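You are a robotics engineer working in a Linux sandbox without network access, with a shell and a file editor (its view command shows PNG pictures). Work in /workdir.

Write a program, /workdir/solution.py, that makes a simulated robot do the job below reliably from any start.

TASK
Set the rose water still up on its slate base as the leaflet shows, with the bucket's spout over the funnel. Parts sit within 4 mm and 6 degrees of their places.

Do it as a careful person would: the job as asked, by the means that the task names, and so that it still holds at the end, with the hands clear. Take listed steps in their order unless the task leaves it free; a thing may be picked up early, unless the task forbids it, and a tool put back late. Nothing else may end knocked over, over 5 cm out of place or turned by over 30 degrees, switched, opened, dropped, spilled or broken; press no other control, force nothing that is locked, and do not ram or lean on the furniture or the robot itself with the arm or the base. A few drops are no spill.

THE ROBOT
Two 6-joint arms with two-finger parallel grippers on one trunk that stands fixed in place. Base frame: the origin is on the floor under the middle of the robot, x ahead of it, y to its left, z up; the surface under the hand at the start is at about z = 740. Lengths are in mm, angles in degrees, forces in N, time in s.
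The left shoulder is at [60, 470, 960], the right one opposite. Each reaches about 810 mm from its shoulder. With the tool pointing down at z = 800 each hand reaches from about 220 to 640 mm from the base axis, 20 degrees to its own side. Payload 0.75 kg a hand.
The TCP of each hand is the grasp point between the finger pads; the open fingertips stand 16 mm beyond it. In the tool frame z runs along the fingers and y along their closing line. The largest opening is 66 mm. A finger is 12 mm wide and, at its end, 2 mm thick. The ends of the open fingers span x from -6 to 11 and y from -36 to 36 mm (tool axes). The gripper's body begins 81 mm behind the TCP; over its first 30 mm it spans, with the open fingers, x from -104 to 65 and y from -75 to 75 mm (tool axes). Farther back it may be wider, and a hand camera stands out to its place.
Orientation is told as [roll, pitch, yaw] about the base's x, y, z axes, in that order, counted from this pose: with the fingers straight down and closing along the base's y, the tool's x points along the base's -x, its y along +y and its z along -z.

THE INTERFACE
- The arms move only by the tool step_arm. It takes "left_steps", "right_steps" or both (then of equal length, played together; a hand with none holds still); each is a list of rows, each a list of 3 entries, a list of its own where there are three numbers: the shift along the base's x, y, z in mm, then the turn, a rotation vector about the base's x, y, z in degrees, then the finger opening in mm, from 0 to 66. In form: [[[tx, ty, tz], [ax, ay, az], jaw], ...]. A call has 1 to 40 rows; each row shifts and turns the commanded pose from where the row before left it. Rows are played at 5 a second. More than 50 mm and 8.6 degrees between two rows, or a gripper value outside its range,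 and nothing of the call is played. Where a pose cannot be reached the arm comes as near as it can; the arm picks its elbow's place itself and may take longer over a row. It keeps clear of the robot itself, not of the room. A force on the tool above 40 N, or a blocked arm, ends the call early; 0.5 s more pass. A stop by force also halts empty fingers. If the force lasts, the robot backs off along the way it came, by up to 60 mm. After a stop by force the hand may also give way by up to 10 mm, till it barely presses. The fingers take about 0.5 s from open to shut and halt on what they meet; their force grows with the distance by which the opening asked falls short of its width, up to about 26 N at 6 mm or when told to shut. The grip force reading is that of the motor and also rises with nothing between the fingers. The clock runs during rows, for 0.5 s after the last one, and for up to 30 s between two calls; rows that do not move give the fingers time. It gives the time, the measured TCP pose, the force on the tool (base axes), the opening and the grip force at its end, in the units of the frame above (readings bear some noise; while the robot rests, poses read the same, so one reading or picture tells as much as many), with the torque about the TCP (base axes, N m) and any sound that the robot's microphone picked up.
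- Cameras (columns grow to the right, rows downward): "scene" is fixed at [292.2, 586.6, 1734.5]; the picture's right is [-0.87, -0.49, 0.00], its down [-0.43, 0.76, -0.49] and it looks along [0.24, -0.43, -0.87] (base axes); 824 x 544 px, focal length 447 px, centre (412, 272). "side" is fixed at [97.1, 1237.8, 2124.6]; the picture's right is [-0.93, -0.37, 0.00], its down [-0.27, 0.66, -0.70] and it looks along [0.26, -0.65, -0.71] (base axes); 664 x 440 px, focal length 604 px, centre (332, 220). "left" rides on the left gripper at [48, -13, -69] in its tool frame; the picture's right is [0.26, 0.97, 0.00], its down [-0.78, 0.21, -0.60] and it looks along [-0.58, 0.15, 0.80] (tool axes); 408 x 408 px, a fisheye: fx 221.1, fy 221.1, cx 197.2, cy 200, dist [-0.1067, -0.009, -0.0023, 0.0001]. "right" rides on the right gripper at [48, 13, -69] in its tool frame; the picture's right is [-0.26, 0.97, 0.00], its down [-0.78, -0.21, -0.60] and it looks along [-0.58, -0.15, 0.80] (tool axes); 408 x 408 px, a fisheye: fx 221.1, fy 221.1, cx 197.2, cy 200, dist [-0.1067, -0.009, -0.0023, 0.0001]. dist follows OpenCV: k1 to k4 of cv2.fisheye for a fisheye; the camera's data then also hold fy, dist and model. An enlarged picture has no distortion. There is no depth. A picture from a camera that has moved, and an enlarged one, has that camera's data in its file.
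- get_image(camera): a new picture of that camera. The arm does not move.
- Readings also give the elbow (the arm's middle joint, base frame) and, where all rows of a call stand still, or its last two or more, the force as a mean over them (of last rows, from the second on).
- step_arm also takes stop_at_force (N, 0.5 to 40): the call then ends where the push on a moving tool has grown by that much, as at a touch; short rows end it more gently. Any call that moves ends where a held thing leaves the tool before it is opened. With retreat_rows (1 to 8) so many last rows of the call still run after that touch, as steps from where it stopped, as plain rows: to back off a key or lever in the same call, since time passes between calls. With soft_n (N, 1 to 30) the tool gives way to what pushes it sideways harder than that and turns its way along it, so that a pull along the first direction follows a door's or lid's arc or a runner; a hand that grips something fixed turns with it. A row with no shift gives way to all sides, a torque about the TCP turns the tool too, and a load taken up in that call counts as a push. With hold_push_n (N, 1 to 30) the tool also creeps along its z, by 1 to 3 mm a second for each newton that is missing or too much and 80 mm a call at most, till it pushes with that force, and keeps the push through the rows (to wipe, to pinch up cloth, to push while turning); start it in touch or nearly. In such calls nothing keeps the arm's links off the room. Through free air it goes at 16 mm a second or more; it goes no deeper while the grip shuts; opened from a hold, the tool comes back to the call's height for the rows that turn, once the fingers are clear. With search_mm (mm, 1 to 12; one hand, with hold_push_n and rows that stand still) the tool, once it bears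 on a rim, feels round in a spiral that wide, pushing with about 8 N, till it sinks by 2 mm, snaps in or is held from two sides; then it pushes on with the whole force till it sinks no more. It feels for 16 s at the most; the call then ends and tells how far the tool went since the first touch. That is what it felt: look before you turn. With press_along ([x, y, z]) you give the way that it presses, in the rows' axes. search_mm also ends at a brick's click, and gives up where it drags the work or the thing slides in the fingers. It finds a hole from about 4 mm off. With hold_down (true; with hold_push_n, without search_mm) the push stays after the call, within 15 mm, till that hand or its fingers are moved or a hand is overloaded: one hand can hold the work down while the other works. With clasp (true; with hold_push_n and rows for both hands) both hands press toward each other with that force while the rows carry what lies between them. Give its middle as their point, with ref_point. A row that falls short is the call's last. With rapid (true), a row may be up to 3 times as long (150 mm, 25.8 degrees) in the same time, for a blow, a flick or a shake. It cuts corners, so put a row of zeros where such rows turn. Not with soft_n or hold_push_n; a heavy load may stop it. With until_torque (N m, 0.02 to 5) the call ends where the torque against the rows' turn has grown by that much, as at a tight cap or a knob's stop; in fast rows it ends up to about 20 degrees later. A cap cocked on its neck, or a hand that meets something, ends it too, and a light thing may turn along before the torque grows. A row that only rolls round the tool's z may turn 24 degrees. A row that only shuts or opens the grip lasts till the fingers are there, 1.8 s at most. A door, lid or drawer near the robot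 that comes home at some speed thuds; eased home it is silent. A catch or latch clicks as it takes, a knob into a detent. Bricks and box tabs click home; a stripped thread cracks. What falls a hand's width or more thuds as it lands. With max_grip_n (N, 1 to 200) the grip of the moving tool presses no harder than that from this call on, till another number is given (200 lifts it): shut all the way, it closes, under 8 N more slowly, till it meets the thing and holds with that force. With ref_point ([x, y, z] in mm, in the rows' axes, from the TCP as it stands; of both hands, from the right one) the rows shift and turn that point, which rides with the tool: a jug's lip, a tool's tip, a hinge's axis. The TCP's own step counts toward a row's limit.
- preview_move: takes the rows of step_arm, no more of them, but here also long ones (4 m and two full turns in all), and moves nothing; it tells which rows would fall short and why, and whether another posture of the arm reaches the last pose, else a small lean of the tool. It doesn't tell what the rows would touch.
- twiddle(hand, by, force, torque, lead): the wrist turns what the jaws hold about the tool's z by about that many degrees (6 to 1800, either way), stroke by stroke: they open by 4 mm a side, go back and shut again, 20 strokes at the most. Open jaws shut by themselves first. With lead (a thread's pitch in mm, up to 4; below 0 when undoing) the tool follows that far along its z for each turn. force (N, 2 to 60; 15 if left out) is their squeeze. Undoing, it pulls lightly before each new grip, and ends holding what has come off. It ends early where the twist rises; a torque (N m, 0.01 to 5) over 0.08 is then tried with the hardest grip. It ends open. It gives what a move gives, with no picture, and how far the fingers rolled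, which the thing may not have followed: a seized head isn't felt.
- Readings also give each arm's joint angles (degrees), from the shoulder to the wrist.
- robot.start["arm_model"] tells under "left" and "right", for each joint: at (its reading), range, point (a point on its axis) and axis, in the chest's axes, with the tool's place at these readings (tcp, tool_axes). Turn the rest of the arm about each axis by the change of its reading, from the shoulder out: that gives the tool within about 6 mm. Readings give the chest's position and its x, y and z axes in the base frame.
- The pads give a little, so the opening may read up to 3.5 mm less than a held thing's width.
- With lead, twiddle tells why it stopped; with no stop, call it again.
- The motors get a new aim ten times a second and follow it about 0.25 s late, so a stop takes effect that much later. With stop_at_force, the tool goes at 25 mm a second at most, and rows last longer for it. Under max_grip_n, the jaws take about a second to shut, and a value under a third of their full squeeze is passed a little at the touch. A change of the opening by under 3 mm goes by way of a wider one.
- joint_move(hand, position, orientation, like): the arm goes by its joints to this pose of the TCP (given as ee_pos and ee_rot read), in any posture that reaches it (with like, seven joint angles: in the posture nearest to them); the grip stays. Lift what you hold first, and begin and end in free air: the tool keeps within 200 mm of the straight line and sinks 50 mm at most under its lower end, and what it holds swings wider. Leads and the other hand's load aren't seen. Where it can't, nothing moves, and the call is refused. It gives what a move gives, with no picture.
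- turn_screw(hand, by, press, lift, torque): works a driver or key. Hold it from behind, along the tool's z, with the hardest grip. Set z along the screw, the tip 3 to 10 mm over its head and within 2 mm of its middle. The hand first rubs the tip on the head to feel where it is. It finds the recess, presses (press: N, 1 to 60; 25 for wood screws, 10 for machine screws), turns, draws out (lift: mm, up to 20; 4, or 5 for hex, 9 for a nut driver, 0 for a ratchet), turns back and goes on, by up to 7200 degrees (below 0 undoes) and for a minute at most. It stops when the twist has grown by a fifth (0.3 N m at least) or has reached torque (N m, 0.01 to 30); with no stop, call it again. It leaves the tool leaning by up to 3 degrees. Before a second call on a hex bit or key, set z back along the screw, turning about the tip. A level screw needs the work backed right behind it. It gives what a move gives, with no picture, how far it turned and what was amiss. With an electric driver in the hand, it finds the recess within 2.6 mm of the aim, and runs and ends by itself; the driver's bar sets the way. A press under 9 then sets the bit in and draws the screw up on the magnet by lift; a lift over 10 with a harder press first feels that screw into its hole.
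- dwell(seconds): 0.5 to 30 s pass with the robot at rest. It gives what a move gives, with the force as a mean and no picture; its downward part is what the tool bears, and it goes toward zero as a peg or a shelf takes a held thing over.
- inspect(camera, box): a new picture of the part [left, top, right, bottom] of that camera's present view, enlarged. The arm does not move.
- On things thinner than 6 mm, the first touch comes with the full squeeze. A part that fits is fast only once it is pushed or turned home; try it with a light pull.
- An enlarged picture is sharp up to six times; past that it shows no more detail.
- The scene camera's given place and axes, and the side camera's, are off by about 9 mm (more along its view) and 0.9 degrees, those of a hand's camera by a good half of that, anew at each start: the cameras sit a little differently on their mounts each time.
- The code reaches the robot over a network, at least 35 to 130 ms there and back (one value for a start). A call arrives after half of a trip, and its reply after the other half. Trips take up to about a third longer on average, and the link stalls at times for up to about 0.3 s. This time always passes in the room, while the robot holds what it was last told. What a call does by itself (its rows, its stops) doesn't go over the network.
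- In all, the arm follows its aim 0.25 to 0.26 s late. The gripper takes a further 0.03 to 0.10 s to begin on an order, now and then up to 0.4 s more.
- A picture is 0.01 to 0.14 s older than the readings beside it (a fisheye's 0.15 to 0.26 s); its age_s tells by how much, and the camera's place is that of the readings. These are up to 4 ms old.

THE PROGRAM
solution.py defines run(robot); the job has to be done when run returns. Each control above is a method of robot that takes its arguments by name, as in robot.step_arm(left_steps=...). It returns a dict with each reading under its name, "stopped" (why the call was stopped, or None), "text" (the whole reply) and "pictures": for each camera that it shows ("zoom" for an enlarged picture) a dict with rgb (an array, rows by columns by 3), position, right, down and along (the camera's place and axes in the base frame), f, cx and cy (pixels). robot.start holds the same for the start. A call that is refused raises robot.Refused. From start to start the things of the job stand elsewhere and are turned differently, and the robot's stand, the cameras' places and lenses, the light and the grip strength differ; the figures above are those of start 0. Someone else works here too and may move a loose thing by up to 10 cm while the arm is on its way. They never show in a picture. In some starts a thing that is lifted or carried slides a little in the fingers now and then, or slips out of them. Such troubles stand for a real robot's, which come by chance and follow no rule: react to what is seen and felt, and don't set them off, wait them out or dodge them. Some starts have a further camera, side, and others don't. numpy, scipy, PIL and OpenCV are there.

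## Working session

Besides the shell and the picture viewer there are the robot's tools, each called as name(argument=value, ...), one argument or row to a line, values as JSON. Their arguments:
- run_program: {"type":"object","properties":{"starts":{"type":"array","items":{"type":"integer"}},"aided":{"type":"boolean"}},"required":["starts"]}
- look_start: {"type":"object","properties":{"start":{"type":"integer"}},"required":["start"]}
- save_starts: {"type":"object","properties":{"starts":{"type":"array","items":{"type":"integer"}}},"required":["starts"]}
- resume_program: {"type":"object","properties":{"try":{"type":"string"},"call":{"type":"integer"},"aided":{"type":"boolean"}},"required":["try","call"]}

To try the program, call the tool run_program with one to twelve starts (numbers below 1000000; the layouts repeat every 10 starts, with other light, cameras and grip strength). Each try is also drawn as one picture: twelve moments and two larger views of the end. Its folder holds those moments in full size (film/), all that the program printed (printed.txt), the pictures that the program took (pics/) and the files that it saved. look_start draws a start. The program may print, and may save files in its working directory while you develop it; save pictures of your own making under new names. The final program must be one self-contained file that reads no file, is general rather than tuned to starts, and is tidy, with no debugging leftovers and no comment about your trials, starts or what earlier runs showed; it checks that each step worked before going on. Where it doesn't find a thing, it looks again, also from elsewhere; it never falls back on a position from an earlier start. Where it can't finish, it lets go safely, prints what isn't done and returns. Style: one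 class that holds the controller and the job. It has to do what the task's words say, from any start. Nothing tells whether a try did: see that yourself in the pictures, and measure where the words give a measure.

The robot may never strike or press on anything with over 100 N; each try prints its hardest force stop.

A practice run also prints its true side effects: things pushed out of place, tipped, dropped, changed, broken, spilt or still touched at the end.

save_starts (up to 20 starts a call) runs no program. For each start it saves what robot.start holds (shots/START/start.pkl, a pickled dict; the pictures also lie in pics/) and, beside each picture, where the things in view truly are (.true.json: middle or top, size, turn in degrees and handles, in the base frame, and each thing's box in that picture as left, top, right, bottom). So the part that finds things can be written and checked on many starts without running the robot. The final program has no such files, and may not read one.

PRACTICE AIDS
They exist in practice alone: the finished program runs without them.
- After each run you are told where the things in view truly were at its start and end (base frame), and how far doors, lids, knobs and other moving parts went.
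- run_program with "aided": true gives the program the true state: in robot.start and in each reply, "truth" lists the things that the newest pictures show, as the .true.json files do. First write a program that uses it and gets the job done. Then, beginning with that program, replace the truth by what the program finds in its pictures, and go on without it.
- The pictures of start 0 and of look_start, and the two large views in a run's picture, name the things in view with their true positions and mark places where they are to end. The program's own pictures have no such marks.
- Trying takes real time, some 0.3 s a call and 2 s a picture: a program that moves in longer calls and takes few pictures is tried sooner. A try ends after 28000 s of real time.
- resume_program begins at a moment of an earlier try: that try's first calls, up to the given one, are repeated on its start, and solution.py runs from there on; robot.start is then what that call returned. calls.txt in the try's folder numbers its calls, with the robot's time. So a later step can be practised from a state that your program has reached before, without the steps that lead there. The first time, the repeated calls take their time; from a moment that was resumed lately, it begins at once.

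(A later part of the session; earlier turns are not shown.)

```bash
cd /workdir; cat src/a_geometry.py; cat dev/build.sh
```

```text
from functools import cached_property, lru_cache

import cv2
import numpy as np
from scipy.linalg import block_diag
from scipy.spatial import ConvexHull
from scipy.spatial.transform import Rotation

DEG = np.pi / 180
EX, EY, EZ = np.eye(3)


# ---------------------------------------------------------------- rigid motion

def norm(v):
    return np.sqrt(np.einsum("...i,...i->...", v, v))


def cross(a, b):
    return a[..., [1, 2, 0]] * b[..., [2, 0, 1]] - a[..., [2, 0, 1]] * b[..., [1, 2, 0]]


def unit(v):
    return v / (norm(v)[..., None] + 1e-12)


def skew(v):
    return np.array([[0, -v[2], v[1]], [v[2], 0, -v[0]], [-v[1], v[0], 0.0]])


def turn(vector):
    """Rotation matrix of a rotation vector."""
    return cv2.Rodrigues(np.asarray(vector, float))[0]


def turn_vector(matrix):
    return Rotation.from_matrix(matrix).as_rotvec()


def angle_between(a, b):
    return np.arctan2(norm(cross(a, b)), np.sum(a * b, axis=-1))


def swing(a, b):
    """The smallest rotation that takes direction a to direction b."""
    return turn(unit(cross(a, b)) * angle_between(a, b))


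def frame(rotation=None, position=(0, 0, 0)):
    pose = np.eye(4)
    if rotation is not None:
        pose[:3, :3] = rotation
    pose[:3, 3] = position
    return pose


def shift(vector):
    return frame(None, vector)


def inverse(pose):
    return frame(pose[:3, :3].T, -pose[:3, 3] @ pose[:3, :3])


def apply(pose, points):
    return points @ pose[:3, :3].T + pose[:3, 3]


def nudge(pose, twist, pivot):
    """The pose turned by twist[3:] about the pivot and shifted by twist[:3]."""
    rotation = turn(twist[3:])
    return frame(rotation, pivot + twist[:3] - rotation @ pivot) @ pose


def lever(arm):
    """Carries a twist over to a pivot that lies `arm` away from its own."""
    matrix = np.eye(6)
    matrix[:3, 3:] = -skew(arm)
    return matrix


def about(axes, angles):
    """Rotation matrices for turns about the moving axes named, one for each row of angles."""
    return Rotation.from_euler(axes, angles).as_matrix()


def frames(rotations, positions=0):
    poses = np.tile(np.eye(4), (len(rotations), 1, 1))
    poses[:, :3, :3], poses[:, :3, 3] = rotations, positions
    return poses


def twist_between(start, end, pivot):
    """The twist about the pivot that takes one pose to the other."""
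    motion = end @ inverse(start)
    return np.r_[apply(motion, pivot) - pivot, turn_vector(motion[:3, :3])]


def both(rotation):
    """Turns the axes of a twist."""
    return np.kron(np.eye(2), rotation)


def spread(length, degrees):
    """Covariance of a twist with these standard deviations, given for all axes or for each."""
    return np.diag(np.square(np.r_[length * np.ones(3), degrees * np.full(3, DEG)]))


def thin_out(points, cell):
    return points[np.unique(np.round(points / cell), axis=0, return_index=True)[1]]


def circle(count):
    angles = np.arange(count) * 2 * np.pi / count
    return np.cos(angles), np.sin(angles)


# ---------------------------------------------------------------------- solids
# A solid has `grid`, its surface as rows of closed loops, and a signed distance.

class Solid:
    def __init__(self, grid, colour):
        self.grid, self.colour = grid, colour
        self.centre = (grid.min((0, 1)) + grid.max((0, 1))) / 2
        self.reach = norm(grid - self.centre).max()

    def cuts(self, points, rays, lengths, margin):
        """Which of the rays from the points come nearer to the solid than the margin."""
        offset = self.centre - points
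        middle = np.sum(offset * rays, 1)
        half = np.sqrt(np.maximum((self.reach + margin) ** 2 - np.sum(offset ** 2, 1) + middle ** 2, 0))
        first, last = np.maximum(middle - half, .8), np.minimum(middle + half, lengths)
        found = first < last
        if found.any():
            gone = first[found, None] + (last - first)[found, None] * np.linspace(0, 1, 32) ** 1.3
            x, y, z = ((points[found, k, None] + gone * rays[found, k, None]).astype("f4") for k in range(3))
            found[found] = self.distance(x, y, z).min(1) < margin
        return found


class Plan:
    """Distances from a line through points of a plane, negative inside if it is closed, as a table."""

    def __init__(self, corners, closed):
        self.low = corners.min(0).astype("f4") - 8
        u, v = np.meshgrid(*(np.arange(a, b + 8, .25) for a, b in zip(self.low, corners.max(0))), indexing="ij")
        cells, distance, inside = np.stack([u, v], -1), np.full(u.shape, 1e3), np.zeros(u.shape, bool)
        for a, b in zip(corners, np.roll(corners, -1, 0) if closed else corners[1:]):
            if a[0] or b[0]:
                share = np.clip((cells - a) @ (b - a) / ((b - a) @ (b - a)), 0, 1)
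                distance = np.minimum(distance, norm(cells - a - share[..., None] * (b - a)))
            if closed and a[1] != b[1]:
                inside ^= ((a[1] > v) != (b[1] > v)) & (u < a[0] + (v - a[1]) * (b[0] - a[0]) / (b[1] - a[1]))
        self.table = np.where(inside, -distance, distance).astype("f4")

    def distance(self, u, v):
        (rows, columns), u, v = self.table.shape, (u - self.low[0]) * 4, (v - self.low[1]) * 4
        i, j = np.minimum(np.maximum(u, 0), rows - 1), np.minimum(np.maximum(v, 0), columns - 1)
        beyond = np.sqrt((u - i) ** 2 + (v - j) ** 2) / 4
        return self.table.take((i + .5).astype("i4") * columns + (j + .5).astype("i4")) + beyond


class Lathe(Solid):
    """An outline of (radius, height) points turned about an upright axis at x, y."""

    def __init__(self, outline, colour=None, x=0.0, y=0.0):
        corners = np.array(outline, float)
        rows = corners if corners[0, 0] == 0 else np.vstack([corners, corners[:2]])
        cos, sin = circle(60 if corners[:, 0].max() > 10 else 24)
        super().__init__(np.stack([x + rows[:, :1] * cos, y + rows[:, :1] * sin, rows[:, 1:] + 0 * cos], -1), colour)
        self.x, self.y, self.plan = x, y, Plan(corners, True)

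    def distance(self, x, y, z):
        return self.plan.distance(np.sqrt((x - self.x) ** 2 + (y - self.y) ** 2), z)


class Tube(Solid):
    """A round tube along a path of (x, z) points in the plane y = 0."""

    def __init__(self, path, radius, colour=None):
        self.radius, self.plan = radius, Plan(np.array(path, float), False)
        path = np.insert(np.array(path, float), 1, 0, axis=1)
        legs = unit(np.diff(path, axis=0))
        across = cross(EY, unit(np.vstack([legs[:1], legs]) + np.vstack([legs, legs[-1:]])))
        cos, sin = circle(24)
        loops = path[:, None] + radius * (cos[:, None] * across[:, None] + sin[:, None] * EY)
        super().__init__(np.concatenate([0 * loops[:1] + path[0], loops, 0 * loops[:1] + path[-1]]), colour)

    def distance(self, x, y, z):
        return np.sqrt(self.plan.distance(x, z) ** 2 + y ** 2) - self.radius


class Block(Solid):
    """A convex solid through loops of as many corners each."""

    def __init__(self, loops, colour=None):
        loops = np.array(loops, float)
        if cross(loops[0, 1] - loops[0, 0], loops[0, 2] - loops[0, 1]) @ (loops[-1, 0] - loops[0, 0]) < 0:
            loops = loops[:, ::-1]
        caps = 0 * loops + loops.mean(1, keepdims=True)
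        super().__init__(np.concatenate([caps[:1], loops, caps[-1:]]), colour)
        planes = np.unique(ConvexHull(loops.reshape(-1, 3)).equations.round(5), axis=0)
        self.normals, self.heights = planes[:, :3], planes[:, 3:]

    def distance(self, x, y, z):
        return (self.normals @ np.array([x, y, z]) + self.heights).max(0)

    def cuts(self, points, rays, lengths, margin):
        rate = self.normals @ rays.T + 1e-9
        meet = (margin - self.normals @ points.T - self.heights) / rate
        return np.where(rate < 0, meet, .8).max(0) < np.where(rate > 0, meet, lengths).min(0)


def box(xs, ys, zs, colour=None, pose=np.eye(4)):
    loops = [[(xs[i], ys[j], z) for i, j in ((0, 0), (1, 0), (1, 1), (0, 1))] for z in zs]
    return Block(apply(pose, np.array(loops, float)), colour)


def grid_faces(grid):
    """The four corners of each face of a surface grid, and its normal, as long as twice its area."""
    beside = np.roll(grid, -1, 1)
    return np.stack([grid[:-1], beside[:-1], grid[1:], beside[1:]], 2), cross(beside[1:] - grid[:-1],
                                                                                 grid[1:] - beside[:-1])


def grid_edges(grid):
    """Both ends of each edge of a surface grid, and the normals of its two faces."""
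    beside, normal = np.roll(grid, -1, 1), unit(grid_faces(grid)[1])
    pairs = ((grid[:-1], grid[1:-1]), (grid[1:], beside[1:-1]), (normal, normal[:-1]),
             (np.roll(normal, 1, 1), normal[1:]))
    return [np.concatenate([along.reshape(-1, 3), around.reshape(-1, 3)]) for along, around in pairs]


def evenly(sizes, count):
    """Indices that pick `count` items evenly by their sizes."""
    total = np.cumsum(sizes)
    return np.searchsorted(total, (np.arange(count) + .5) / count * total[-1])


class Shape:
    """A rigid union of solids, with short pieces of all its edges."""

    def __init__(self, solids, step=1.5):
        self.solids = solids
        edges = [grid_edges(solid.grid) for solid in solids]
        start, end, face_a, face_b = (np.concatenate(column) for column in zip(*edges))
        length, bend = norm(end - start), np.sum(face_a * face_b, 1)
        count = np.ceil(length / step).astype(int) * (bend < .9999)
        edge = np.repeat(np.arange(len(count)), count)
        share = (np.arange(len(edge)) - np.repeat(np.cumsum(count) - count, count) + .5) / count[edge]
        self.point = start[edge] + share[:, None] * (end - start)[edge]
        self.piece = (end - start)[edge] / count[edge, None]
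        self.faces, self.sharp = np.array([face_a[edge], face_b[edge]], "f4"), bend[edge] < np.cos(28 * DEG)
        self.heights = np.sum(self.faces * self.point, 2).astype("f4")
        self.centre = (start.min(0) + start.max(0)) / 2
        self.radius = norm(start - self.centre).max()

    @cached_property
    def patches(self):
        """For each coloured solid: its colour, points all over it and their normals."""
        found, chance = [], np.random.default_rng(0)
        for solid in self.solids:
            if solid.colour:
                corners, normals = grid_faces(solid.grid)
                pick = evenly(norm(normals).ravel(), 150)
                points = np.sum(corners.reshape(-1, 4, 3)[pick] * chance.dirichlet([.6] * 4, len(pick))[..., None], 1)
                found.append((np.array(solid.colour), points, unit(normals.reshape(-1, 3)[pick])))
        return found

    def distance(self, points):
        x, y, z = points.T
        return np.min([solid.distance(x, y, z) for solid in self.solids], axis=0)

    def hides(self, points, eye, margin):
        """Which of the lines from the points to the eye come nearer to the shape than the margin."""
        rays, lengths = unit(eye - points), norm(eye - points) - 15
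        return np.any([solid.cuts(points, rays, lengths, margin) for solid in self.solids], axis=0)

    def contour(self, eye, count):
        """About `count` edge pieces that show from the eye, and which of them lie on an outline."""
        a, b = self.faces @ eye.astype("f4") > self.heights
        index = np.flatnonzero((a != b) | (self.sharp & a & b))
        sizes = norm(cross(self.piece[index], unit(eye - self.point[index]))) * np.where(a != b, 1, .5)[index]
        index = index[np.unique(evenly(sizes, 2 * count))]
        index = index[~self.hides(self.point[index], eye, -.3)]
        return index, (a != b)[index]
#!/bin/bash
# usage: build.sh [extra files]  -> dev/lib.py (all src) and solution.py (src + extras)
cd /workdir; cat src/*.py > dev/lib.py; cat dev/lib.py "$@" > solution.py
```

```bash
cd /workdir; cat src/b_things.py
```

```text
# ---------------------------------------------------------------------- things
# Lengths are in mm. A thing's own frame has its origin under the middle of its foot, z up.

TABLE, BOARD = 740.0, 9.0
COPPER, BRASS, GREY = (.52, .30, .18), (.48, .37, .15), (.325, .333, .342)
WALNUT, BEECH, PINK = (.435, .318, .247), (.405, .338, .257), (.43, .27, .32)


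def ring(inner, outer, low, high, x, y=0, colour=None):
    return Lathe([(inner, low), (outer, low), (outer, high), (inner, high)], colour, x, y)


def upright(height, width):
    """A place to pinch on the thing's own axis: its frame (z along the round piece) and width."""
    return shift((0, 0, height)), width


class Kind:
    """What is known of a thing before it is seen.

    `on` and `seat` tell where it belongs, `depth` how far it sinks in there. A thing looks the
    same after 1/`fold` of a turn about its axis (0: after any turn), and the turn matters to the
    hand and the job only if it is `keyed`. Its first `core` solids, if any, look the same
    after more turns than that. Its measures hold to within `rough`.
    """

    def __init__(self, name, solids, grips=(), on=None, seat=(0, 0, 0), depth=0, fold=0, core=0,
                 keyed=False, step=1.5, rough=.15):
        self.name, self.grips, self.on, self.seat, self.depth = name, grips, on, shift(seat), depth
        self.fold, self.keyed, self.rough, self.shape = fold, keyed, rough, Shape(solids, step)
        self.core = Shape(solids[:core]) if core else self.shape
        self.round = isinstance(solids[0], Lathe)
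        self.skin = thin_out(self.shape.point, 9)

    def rests(self, level):
        """Poses on a flat: upright (level 0), lying as it can by itself (1), or propped up anyhow (2)."""
        tilts = [0] if level == 0 else np.array([22, 45, 68, 90, 115, 180]) * DEG
        if level == 1:
            angles = np.arange(10, 171) * DEG
            heights = np.max((self.core.centre - self.core.point)[:, 1:] @ [np.sin(angles), np.cos(angles)], 0)
            tilts = [angles[k] for k in range(12, len(angles) - 12) if heights[k] <= heights[k - 12:k + 13].min()]
        poses = []
        for tilt in tilts:
            same = 2 if tilt == 0 and (self.fold == 2 or self.core is not self.shape) else 1
            step = np.clip(10 / self.core.radius, 6 * DEG, 20 * DEG) if tilt % np.pi or not self.round else np.inf
            for yaw in np.linspace(0, 2 * np.pi / same, max(1, int(2 * np.pi / same / step)), endpoint=False):
                rotation = about("ZX", [yaw, tilt])
                lowest = np.min(self.core.point @ rotation[2])
                poses.append(frame(rotation, np.r_[-rotation[:2] @ self.core.centre, -lowest]))
        return poses


def list_kinds():
    """The furniture of the job, then the parts in the leaflet's order."""
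    def board(name, holders):
        return Kind(name, [box((-125, 125), (-145, 145), (0, BOARD), BEECH)]
                    + [ring(a, b, BOARD, top, x, y) for a, b, top, x, y in holders], fold=1, core=1, step=3, rough=.8)

    posts = [box((24.5, 28.6), (-5, 5), (11, 45), GREY, frame(turn(EZ * k * 60 * DEG))) for k in range(6)]
    bend = np.linspace(0, np.pi / 2, 8)
    leg = [(60, 15)] + list(zip(41.6 + 18.4 * np.cos(bend), 21 + 18.4 * np.sin(bend)))
    tip = [(0, 0), (3, 0), (4.2, 1.8), (4.2, 15), (0, 15)]
    along_x, leaning = turn(EY * 90 * DEG), frame(turn(EX * 60 * DEG), (0, 0, 1.5))
    panels = (((-197, 198), (7.5, 268.5)), ((-197, 198), (94, 181.5)), ((-131, -65), (7.5, 268.5)),
              ((1, 67), (94, 268.5)), ((105, 194), (26, 65)))
    return [
        Kind("slate", [box((-150, 150), (-65, 65), (0, 17.7), GREY), ring(29.65, 33.15, 18, 28, -92),
                       ring(19.7, 23.2, 18, 23, -92), ring(22.5, 26, 18, 34, 28, colour=BRASS),
                       ring(22.75, 26.25, 18, 28, 100)], fold=1),
        board("boiler board", [(6, 10.5, 17, 18, -109)]),
        board("cooler board", [(19, 23, 17, -75, 85), (6, 10.5, 17, -104, -89), (6, 10.5, 17, 16, -89),
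                               (6, 10.5, 25, 90, -88)]),
        Kind("leaflet", [box((-206, 206), (0, 300), (-3, 0), GREY, leaning), box((-206, 206), (3, 185), (0, 3))]
             + [box(xs, ys, (-1, .3), None, leaning) for xs, ys in panels], fold=1, step=4, rough=6),
        Kind("burner", [Lathe([(0, 0), (17.6, 0), (19, 2), (19, 20), (15, 24), (7.2, 24), (6.2, 22.3), (6.2, 10),
                               (0, 10)], GREY)],
             [upright(14, 38)], "slate", (-92, 0, 18), 5),
        Kind("wick holder", [Lathe([(0, 0), (3.9, 0), (5.4, 2.5), (5.4, 11.2), (8, 11.2), (8, 21.5), (7.4, 22.3),
                                    (3.3, 22.3), (3.3, 25.3), (2.6, 27), (0, 27)], BRASS)],
             [upright(17.5, 16)], "burner", (0, 0, 12.8), 11.2, step=.8),
        Kind("stand", [Lathe([(24.5, 0), (27.5, 0), (29, 2), (29, 12), (24.5, 12)], GREY),
                       Lathe([(23.1, 44), (29, 44), (29, 56), (24.5, 56), (23.1, 54)], GREY)] + posts,
             [upright(50, 58)], "slate", (-92, 0, 18), 10, fold=6, core=2),
        Kind("pot", [Lathe([(0, 0), (21.2, 0), (22.5, 2), (22.5, 11.7), (32, 11.7), (40.8, 19.3), (44, 32.5),
                            (41.1, 46.8), (33.2, 56.8), (26, 62), (26, 78), (24.7, 78), (23.4, 75.4), (23.4, 62.3),
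                            (20, 62.3), (20, 60), (0, 30)], COPPER)],
             [upright(71, 52)], "stand", (0, 0, 44.3), 11.7),
        Kind("sieve", [Lathe([(0, 0), (21.9, 0), (22.8, 1.5), (22.8, 3), (3, 3), (3, 16), (6, 16), (6, 25.7),
                              (4.7, 27), (0, 27)], COPPER)],
             [upright(21, 12)], "pot", (0, 0, 62.3), 15.7),
        Kind("column", [Lathe([(21.1, 0), (21.3, 0), (22.5, 2), (22.5, 11.8), (26, 11.8), (26.3, 14), (26.3, 69),
                               (26, 72), (24.7, 72), (23.4, 70), (23.4, 27.5), (21.1, 27.5)], COPPER)],
             [upright(61, 52), upright(42, 52)], "pot", (0, 0, 66.2), 11.8),
        Kind("basket", [Lathe([(0, 0), (20.6, 0), (22.5, 2.6), (22.5, 28.2), (0, 28.2)], (.37, .315, .315)),
                        Lathe([(0, 28), (3, 28), (3, 47), (6, 47), (6, 56.8), (5.1, 58), (0, 58)])],
             [upright(52, 12), upright(18, 45)], "column", (0, 0, 27.5), 44.5),
        Kind("dome", [Lathe([(20, 0), (21.3, 0), (22.5, 1.8), (22.5, 11.9), (26, 11.9), (28.7, 19.2), (29, 27.3),
                             (25.2, 36.7), (18.4, 42.8), (9.5, 50), (9.5, 62), (7.5, 62), (5.6, 59.6), (5.6, 45),
                             (20, 30)], COPPER)],
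             [upright(56.5, 19), upright(24, 58)], "column", (0, 0, 60.1), 11.9),
        Kind("bottle", [Lathe([(0, 0), (18.7, 0), (22, 2.4), (22, 60.2), (19.2, 70.2), (8.8, 78.5), (8.8, 92),
                               (6.1, 92), (6.1, 70), (0, 70)]), ring(21, 22.25, 16, 56, 0, colour=PINK)],
             [upright(85.5, 17.6), upright(50, 44)], "slate", (100, 0, 18), 10),
        Kind("funnel", [Lathe([(0, 0), (4, 0), (5.4, 3.3), (5.4, 16.3), (22, 34), (22, 43), (20.4, 43), (20.4, 34.5),
                               (2.7, 17.2), (0, 17.2)], GREY)],
             [upright(38.5, 44)], "bottle", (0, 0, 75), 17),
        Kind("pillar", [Lathe([(0, 0), (20.6, 0), (21.8, 1.8), (21.8, 22.6), (15.9, 33.9), (15.9, 112.4), (26, 124.2),
                               (26, 136), (19.7, 136), (18.3, 134.4), (18.3, 127), (0, 127)], WALNUT)],
             [upright(130, 52), upright(100, 31.8), upright(72, 31.8)], "slate", (28, 0, 18), 16),
        Kind("bucket", [Lathe([(0, 0), (16, 0), (17.5, 2), (17.5, 10.2), (29, 10.2), (29, 78), (29.6, 78.8),
                               (29.6, 82), (29, 83), (27.1, 83), (27.1, 12), (0, 12)], COPPER),
                        Tube([(34, 20.8), (61.8, 18.8), (68.9, 15.7), (71.5, 9.3)], 3.2),
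                        Tube([(28, 21.2), (34, 20.8)], 4.3)],
             [upright(70, 58), upright(48, 58)], "pillar", (0, 0, 125.8), 10.2, fold=1, core=1, keyed=True),
        Kind("coil", [Lathe([(0, 0), (23.6, 0), (25.5, 2.4), (25.5, 3.9), (24.8, 4), (24.8, 57), (21.2, 61),
                             (18.3, 56), (18.3, 5), (0, 5)], COPPER),
                      Lathe([(0, 66.4), (4, 66.4), (9.5, 75.8), (9.5, 93), (7.4, 93), (5.4, 90.2), (5.4, 82),
                             (0, 82)], BRASS)],
             [upright(86, 19), upright(38, 49.6)], "bucket", (0, 0, 12), 71),
        Kind("pipe", [Tube([(-x, z) for x, z in leg] + leg[::-1], 5.5, COPPER),
                      Lathe(tip, x=-60), Lathe(tip, x=60)],
             [(frame(along_x, (0, 0, 39.4)), 11), (shift((-60, 0, 21)), 11), (shift((60, 0, 21)), 11)],
             "dome", (60, 0, 49), 13, fold=2, keyed=True),
    ]
```

```bash
cd /workdir; cat src/c_estimate.py
```

```text
# ------------------------------------------------------------------ estimation
# Cameras, arms and things are frames in one tree. One Kalman filter holds the errors of them all.

class Filter:
    def __init__(self):
        self.members, self.covariance = [], np.zeros((0, 0))

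    def enrol(self, member, covariance):
        """Takes in a member with `absorb`; gives its slice of the state."""
        first = len(self.covariance)
        self.covariance = block_diag(self.covariance, covariance)
        self.members.append(member)
        return slice(first, len(self.covariance))

    def surprise(self, jacobian, miss, noise):
        return miss @ np.linalg.solve(jacobian @ self.covariance @ jacobian.T + noise, miss)

    def update(self, measure):
        """Takes in a measurement; `measure` gives its jacobian, miss and noise at the present estimate."""
        moved = np.zeros(len(self.covariance))
        for _ in range(2):
            jacobian, miss, noise = measure()
            shared = self.covariance @ jacobian.T
            gain = shared @ np.linalg.inv(jacobian @ shared + noise)
            step = gain @ (miss + jacobian @ moved) - moved
            moved += step
            for member in self.members:
                member.absorb(step[member.slot])
        shrunk = self.covariance - gain @ shared.T
        self.covariance = (shrunk + shrunk.T) / 2

    def redefine(self, slot, rows, noise):
        """From now on the errors in the slot are `rows` times the present state, plus noise."""
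        self.covariance[slot] = rows @ self.covariance
        self.covariance[:, slot] = self.covariance @ rows.T
        self.covariance[slot, slot] += noise


class Node:
    """A frame with an uncertain pose in its parent; its error is a twist in its own axes."""

    def __init__(self, belief, parent, local, covariance):
        self.belief, self.parent, self.local = belief, parent, local
        self.slot = belief.enrol(self, covariance)

    @property
    def pose(self):
        return self.parent.pose @ self.local if self.parent else self.local

    def absorb(self, error):
        self.local = self.local @ frame(turn(error[3:]), error[:3])

    def inherited(self, pivot):
        return self.parent.jacobian(pivot) if self.parent else np.zeros((6, len(self.belief.covariance)))

    def own(self, pivot):
        pose = self.pose
        return lever(pivot - pose[:3, 3]) @ both(pose[:3, :3])

    def jacobian(self, pivot):
        """How the filter's errors move this frame, as a twist in base axes about the pivot."""
        rows = self.inherited(pivot)
        rows[:, self.slot] = self.own(pivot)
        return rows


class Thing(Node):
    def __init__(self, belief, kind):
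        super().__init__(belief, None, np.eye(4), np.eye(6))
        self.kind, self.name, self.shape = kind, kind.name, kind.shape
        self.known, self.seated, self.refuted = False, False, []

    @property
    def centre(self):
        return apply(self.pose, self.shape.centre)

    def put(self, pose, covariance, beside=None, parent=None):
        """Believes the thing at the pose, with the errors of the node `beside` and more of its own."""
        self.parent, self.known = parent, True
        self.local = inverse(parent.pose) @ pose if parent else pose
        centre = self.centre
        rows, back = self.inherited(centre), np.linalg.inv(self.own(centre))
        rows = (beside.jacobian(centre) if beside else 0) - rows
        self.belief.redefine(self.slot, back @ rows, back @ covariance @ back.T)

    def hand_to(self, parent, covariance):
        """Leaves the thing where it is and lets it ride with another parent, or with none."""
        pose, centre = self.pose, self.centre
        rows, back = self.jacobian(centre), np.linalg.inv(self.own(centre))
        self.parent, self.local = parent, inverse(parent.pose) @ pose if parent else pose
        self.belief.redefine(self.slot, back @ (rows - self.inherited(centre)), back @ covariance @ back.T)

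    def loosen(self, covariance):
        self.hand_to(self.parent, covariance)


# ------------------------------------------------------------------------ arms
# Joints: waist, shoulder, elbow, forearm roll, wrist pitch, wrist roll, in radians.

DOWN = np.diag([-1.0, 1, -1])
UPPER_ARM, FOREARM, HAND = np.array([60.0, 0, 300]), 300.0, 199.7
LOWEST = np.array([-120, -60, 22, -165, 12, -168]) * DEG
HIGHEST = np.array([120, 66, 165, 165, 120, 168]) * DEG
MIDDLE = np.array([0, 10, 90, 0, 60, 0]) * DEG
PLAY = np.array([.27, .66, .5, .18, .15, .22]) * DEG
OPEN, FINGER_BALLS = 66.0, 54


def links(joints):
    """Elbows, wrists and tool poses for rows of joint angles, in the shoulder's frame."""
    upper = about("ZY", joints[:, :2])
    fore = about("ZY", np.c_[joints[:, 0], joints[:, 1] + joints[:, 2]])
    hand = fore @ about("ZYZ", joints[:, 3:])
    elbow = upper @ UPPER_ARM
    wrist = elbow + FOREARM * fore[:, :, 2]
    return elbow, wrist, frames(hand, wrist + HAND * hand[:, :, 2])


def joints_for(tools):
    """Joint angles with elbow and wrist bent forward; out of reach, the elbow reads below its range."""
    wrist = tools[:, :3, 3] - HAND * tools[:, :3, 2]
    waist, out, upper = np.arctan2(wrist[:, 1], wrist[:, 0]), norm(wrist[:, :2]), norm(UPPER_ARM)
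    bend = np.arccos(np.clip((norm(wrist) ** 2 - upper ** 2 - FOREARM ** 2) / (2 * upper * FOREARM), -1, 1))
    lean = np.arctan2(out, wrist[:, 2]) - np.arctan2(FOREARM * np.sin(bend), upper + FOREARM * np.cos(bend))
    crook = np.arctan2(UPPER_ARM[0], UPPER_ARM[2])
    w = about("ZY", np.c_[waist, lean + bend]).transpose(0, 2, 1) @ tools[:, :3, :3]
    return np.c_[waist, lean - crook, bend + crook, np.arctan2(w[:, 1, 2], w[:, 0, 2]),
                 np.arccos(np.clip(w[:, 2, 2], -1, 1)), np.arctan2(w[:, 2, 1], -w[:, 2, 0])]


def in_range(joints, margin=0.0):
    return np.all((joints > LOWEST + margin) & (joints < HIGHEST - margin), axis=-1)


@lru_cache(8)
def finger_shape(opening):
    gap = opening / 2 - .17
    cuts = ((16, -1.54, 8.3, 0, 1.5), (-30, -18.96, 17.29, 4.82, 22.05), (-62, -32, 30, 6, 24))
    loops = np.array([[(a, gap + c, z), (b, gap + c, z), (b, gap + d, z), (a, gap + d, z)] for z, a, b, c, d in cuts])
    return Shape([Block(loops[k:k + 2] * [1, side, 1]) for k in (0, 1) for side in (1, -1)])


@lru_cache(16)
def hand_balls(opening, side):
    """Balls (x, y, z, radius) in the tool's frame: FINGER_BALLS over the fingers, then those over the rest."""
    cuts = ((14.8, -2, 8.6, 1.2, 1.2), (10, -4, 9.6, 2.4, 1.9), (4, -6, 10.8, 4.2, 2.9), (-4, -9, 12.2, 6.4, 4.3),
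            (-14, -13, 14.2, 9.2, 6), (-26, -17.5, 16.6, 12.6, 8.2), (-41, -23, 22, 14.5, 9.5),
            (-57, -29, 30, 16, 11), (-70, -22, 22, 17, 12))
    fingers = [(x, sign * (opening / 2 + y), z, r) for z, low, high, y, r in cuts
               for x in np.linspace(low + r, high - r, 3) for sign in (1, -1)]
    rail = [(x, y, -90, 20) for x in (-9, 9) for y in range(-60, 61, 20)]
    housing = [(-80, y, -121, 32) for y in (-16, 16)] + [(-45, 0, -128, 22)]
    lens = [(55, -15 * side, -84, 17), (32, -10 * side, -88, 12)]
    return np.array(fingers + rail + housing + lens + [(0, 0, -122, 38), (0, 0, -152, 42), (0, 0, -190, 48)])


class Arm(Node):
    """One arm: what its motors read and were told, and where that truly puts its hand."""

    def __init__(self, belief, name, reply):
        self.name, self.side = name, 1 if name == "left" else -1
        self.shoulder = shift((60, 470 * self.side, 960))
        self.faults = np.zeros((3, 6))
        sizes = np.r_[1.2, 1.2, 1.2, 2.2, 2.2, 2.2, np.full(6, .4), 0, .7, .7, 0, .7, 0] * DEG
        super().__init__(belief, Node(belief, None, self.shoulder, spread(6, .5)), np.eye(4), np.diag(sizes ** 2))
        self.tool = Node(belief, self, np.eye(4), self.wander)
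        picture = reply["pictures"][name]
        self.camera = Node(belief, self.tool, inverse(self.read_pose(reply)) @ camera_pose(picture), spread(4.5, .4))
        self.joints = self.aim = joints_for((inverse(self.shoulder) @ self.read_pose(reply))[None])[0]
        self.heading, self.sag_bias = np.ones(6), np.zeros(6)
        self.jaw = self.opening = OPEN
        self.held = None
        self.read(reply)

    wander = spread(.6, .13)

    def read_pose(self, reply):
        rotation = Rotation.from_euler("xyz", reply[self.name + "_ee_rot"], degrees=True).as_matrix()
        return frame(rotation @ DOWN, reply[self.name + "_ee_pos"])

    def read(self, reply):
        """Takes new readings. The small errors that no term explains change as the hand moves."""
        before, now = links(self.joints[None])[2][0], inverse(self.shoulder) @ self.read_pose(reply)
        self.joints, self.opening = joints_for(now[None])[0], reply[self.name + "_grip_width"]
        gone = twist_between(before, now, before[:3, 3])
        kept = np.exp(-norm(gone[:3]) / 300 - norm(gone[3:]) / (40 * DEG) - .015)
        self.absorb(np.zeros(18))
        slot, local = self.tool.slot, self.tool.local
        self.tool.local = frame(turn(kept * turn_vector(local[:3, :3])), kept * local[:3, 3])
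        self.belief.redefine(slot, kept * np.eye(len(self.belief.covariance))[slot], (1 - kept ** 2) * self.wander)

    @staticmethod
    def terms(joints):
        """What each joint's error is made of: a constant, its angle, and the lever of the load on it."""
        elbow, wrist, tools = links(joints)
        out = np.c_[np.cos(joints[:, 0]), np.sin(joints[:, 0]), np.zeros(len(joints))]
        levers = np.zeros_like(joints)
        for joint, point in ((1, 0), (2, elbow), (4, wrist)):
            levers[:, joint] = np.sum((tools[:, :3, 3] - point) * out, 1) / 600
        return np.stack([np.ones_like(joints), joints - MIDDLE, levers], 1)

    def true_joints(self, joints):
        return joints + np.sum(self.terms(joints) * self.faults, 1)

    def true_links(self, joints):
        base, (elbow, wrist, tools) = self.parent.pose, links(self.true_joints(joints))
        return apply(base, elbow), apply(base, wrist), base @ tools @ self.tool.local

    def solve(self, tools):
        """The readings at which the hand truly has these poses."""
        joints = goal = joints_for(inverse(self.parent.pose) @ tools @ inverse(self.tool.local))
        for _ in range(2):
            joints = goal - np.sum(self.terms(joints) * self.faults, 1)
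        return joints

    def sag(self, joints):
        """How far the aim must lie beyond a posture to hold the arm's weight there."""
        levers = self.terms(joints[None])[0, 2]
        return np.array([0, -.35 - 1.0 * levers[1], -.65, 0, -.1 - .5 * levers[4], 0]) * DEG + self.sag_bias

    def absorb(self, error):
        self.faults = self.faults + error.reshape(3, 6)
        self.local = links(self.true_joints(self.joints[None]))[2][0]

    def balls(self, joints, opening):
        """Centres for each row of joints, and radii, of balls that cover fingers, hand and arm, in that order."""
        elbow, wrist, tools = self.true_links(joints)
        hand, shoulder = hand_balls(opening, self.side), self.parent.pose[:3, 3]
        fore = [wrist + share * (elbow - wrist) for share in np.linspace(.1, 1, 7)]
        upper = [elbow + share * (shoulder - elbow) for share in (.2, .4, .6, .8)]
        centres = hand[:, :3] @ tools[:, :3, :3].transpose(0, 2, 1) + tools[:, None, :3, 3]
        return np.concatenate([centres, np.stack(fore + upper, 1)], 1), np.r_[hand[:, 3], [46] * 4, [58] * 3, [66] * 4]

    def turns(self, pivot):
        """The twist about the pivot that each joint gives the hand."""
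        base, joints = self.parent.pose, self.true_joints(self.joints[None])
        elbow, wrist, tool = (link[0] for link in links(joints))
        across, along = turn(EZ * joints[0, 0]) @ EY, unit(wrist - elbow)
        axes = np.array([EZ, across, across, along, turn(along * joints[0, 3]) @ across, tool[:3, 2]]) @ base[:3, :3].T
        points = apply(base, np.array([0 * EZ, 0 * EZ, elbow, wrist, wrist, wrist]))
        return np.c_[cross(axes, pivot - points), axes].T

    def own(self, pivot):
        return (self.turns(pivot)[:, None] * self.terms(self.joints[None])[0]).reshape(6, -1)


def camera_pose(picture):
    axes = np.array([picture["right"], picture["down"], picture["along"]], float).T
    return frame(Rotation.from_matrix(axes).as_matrix(), picture["position"])
```

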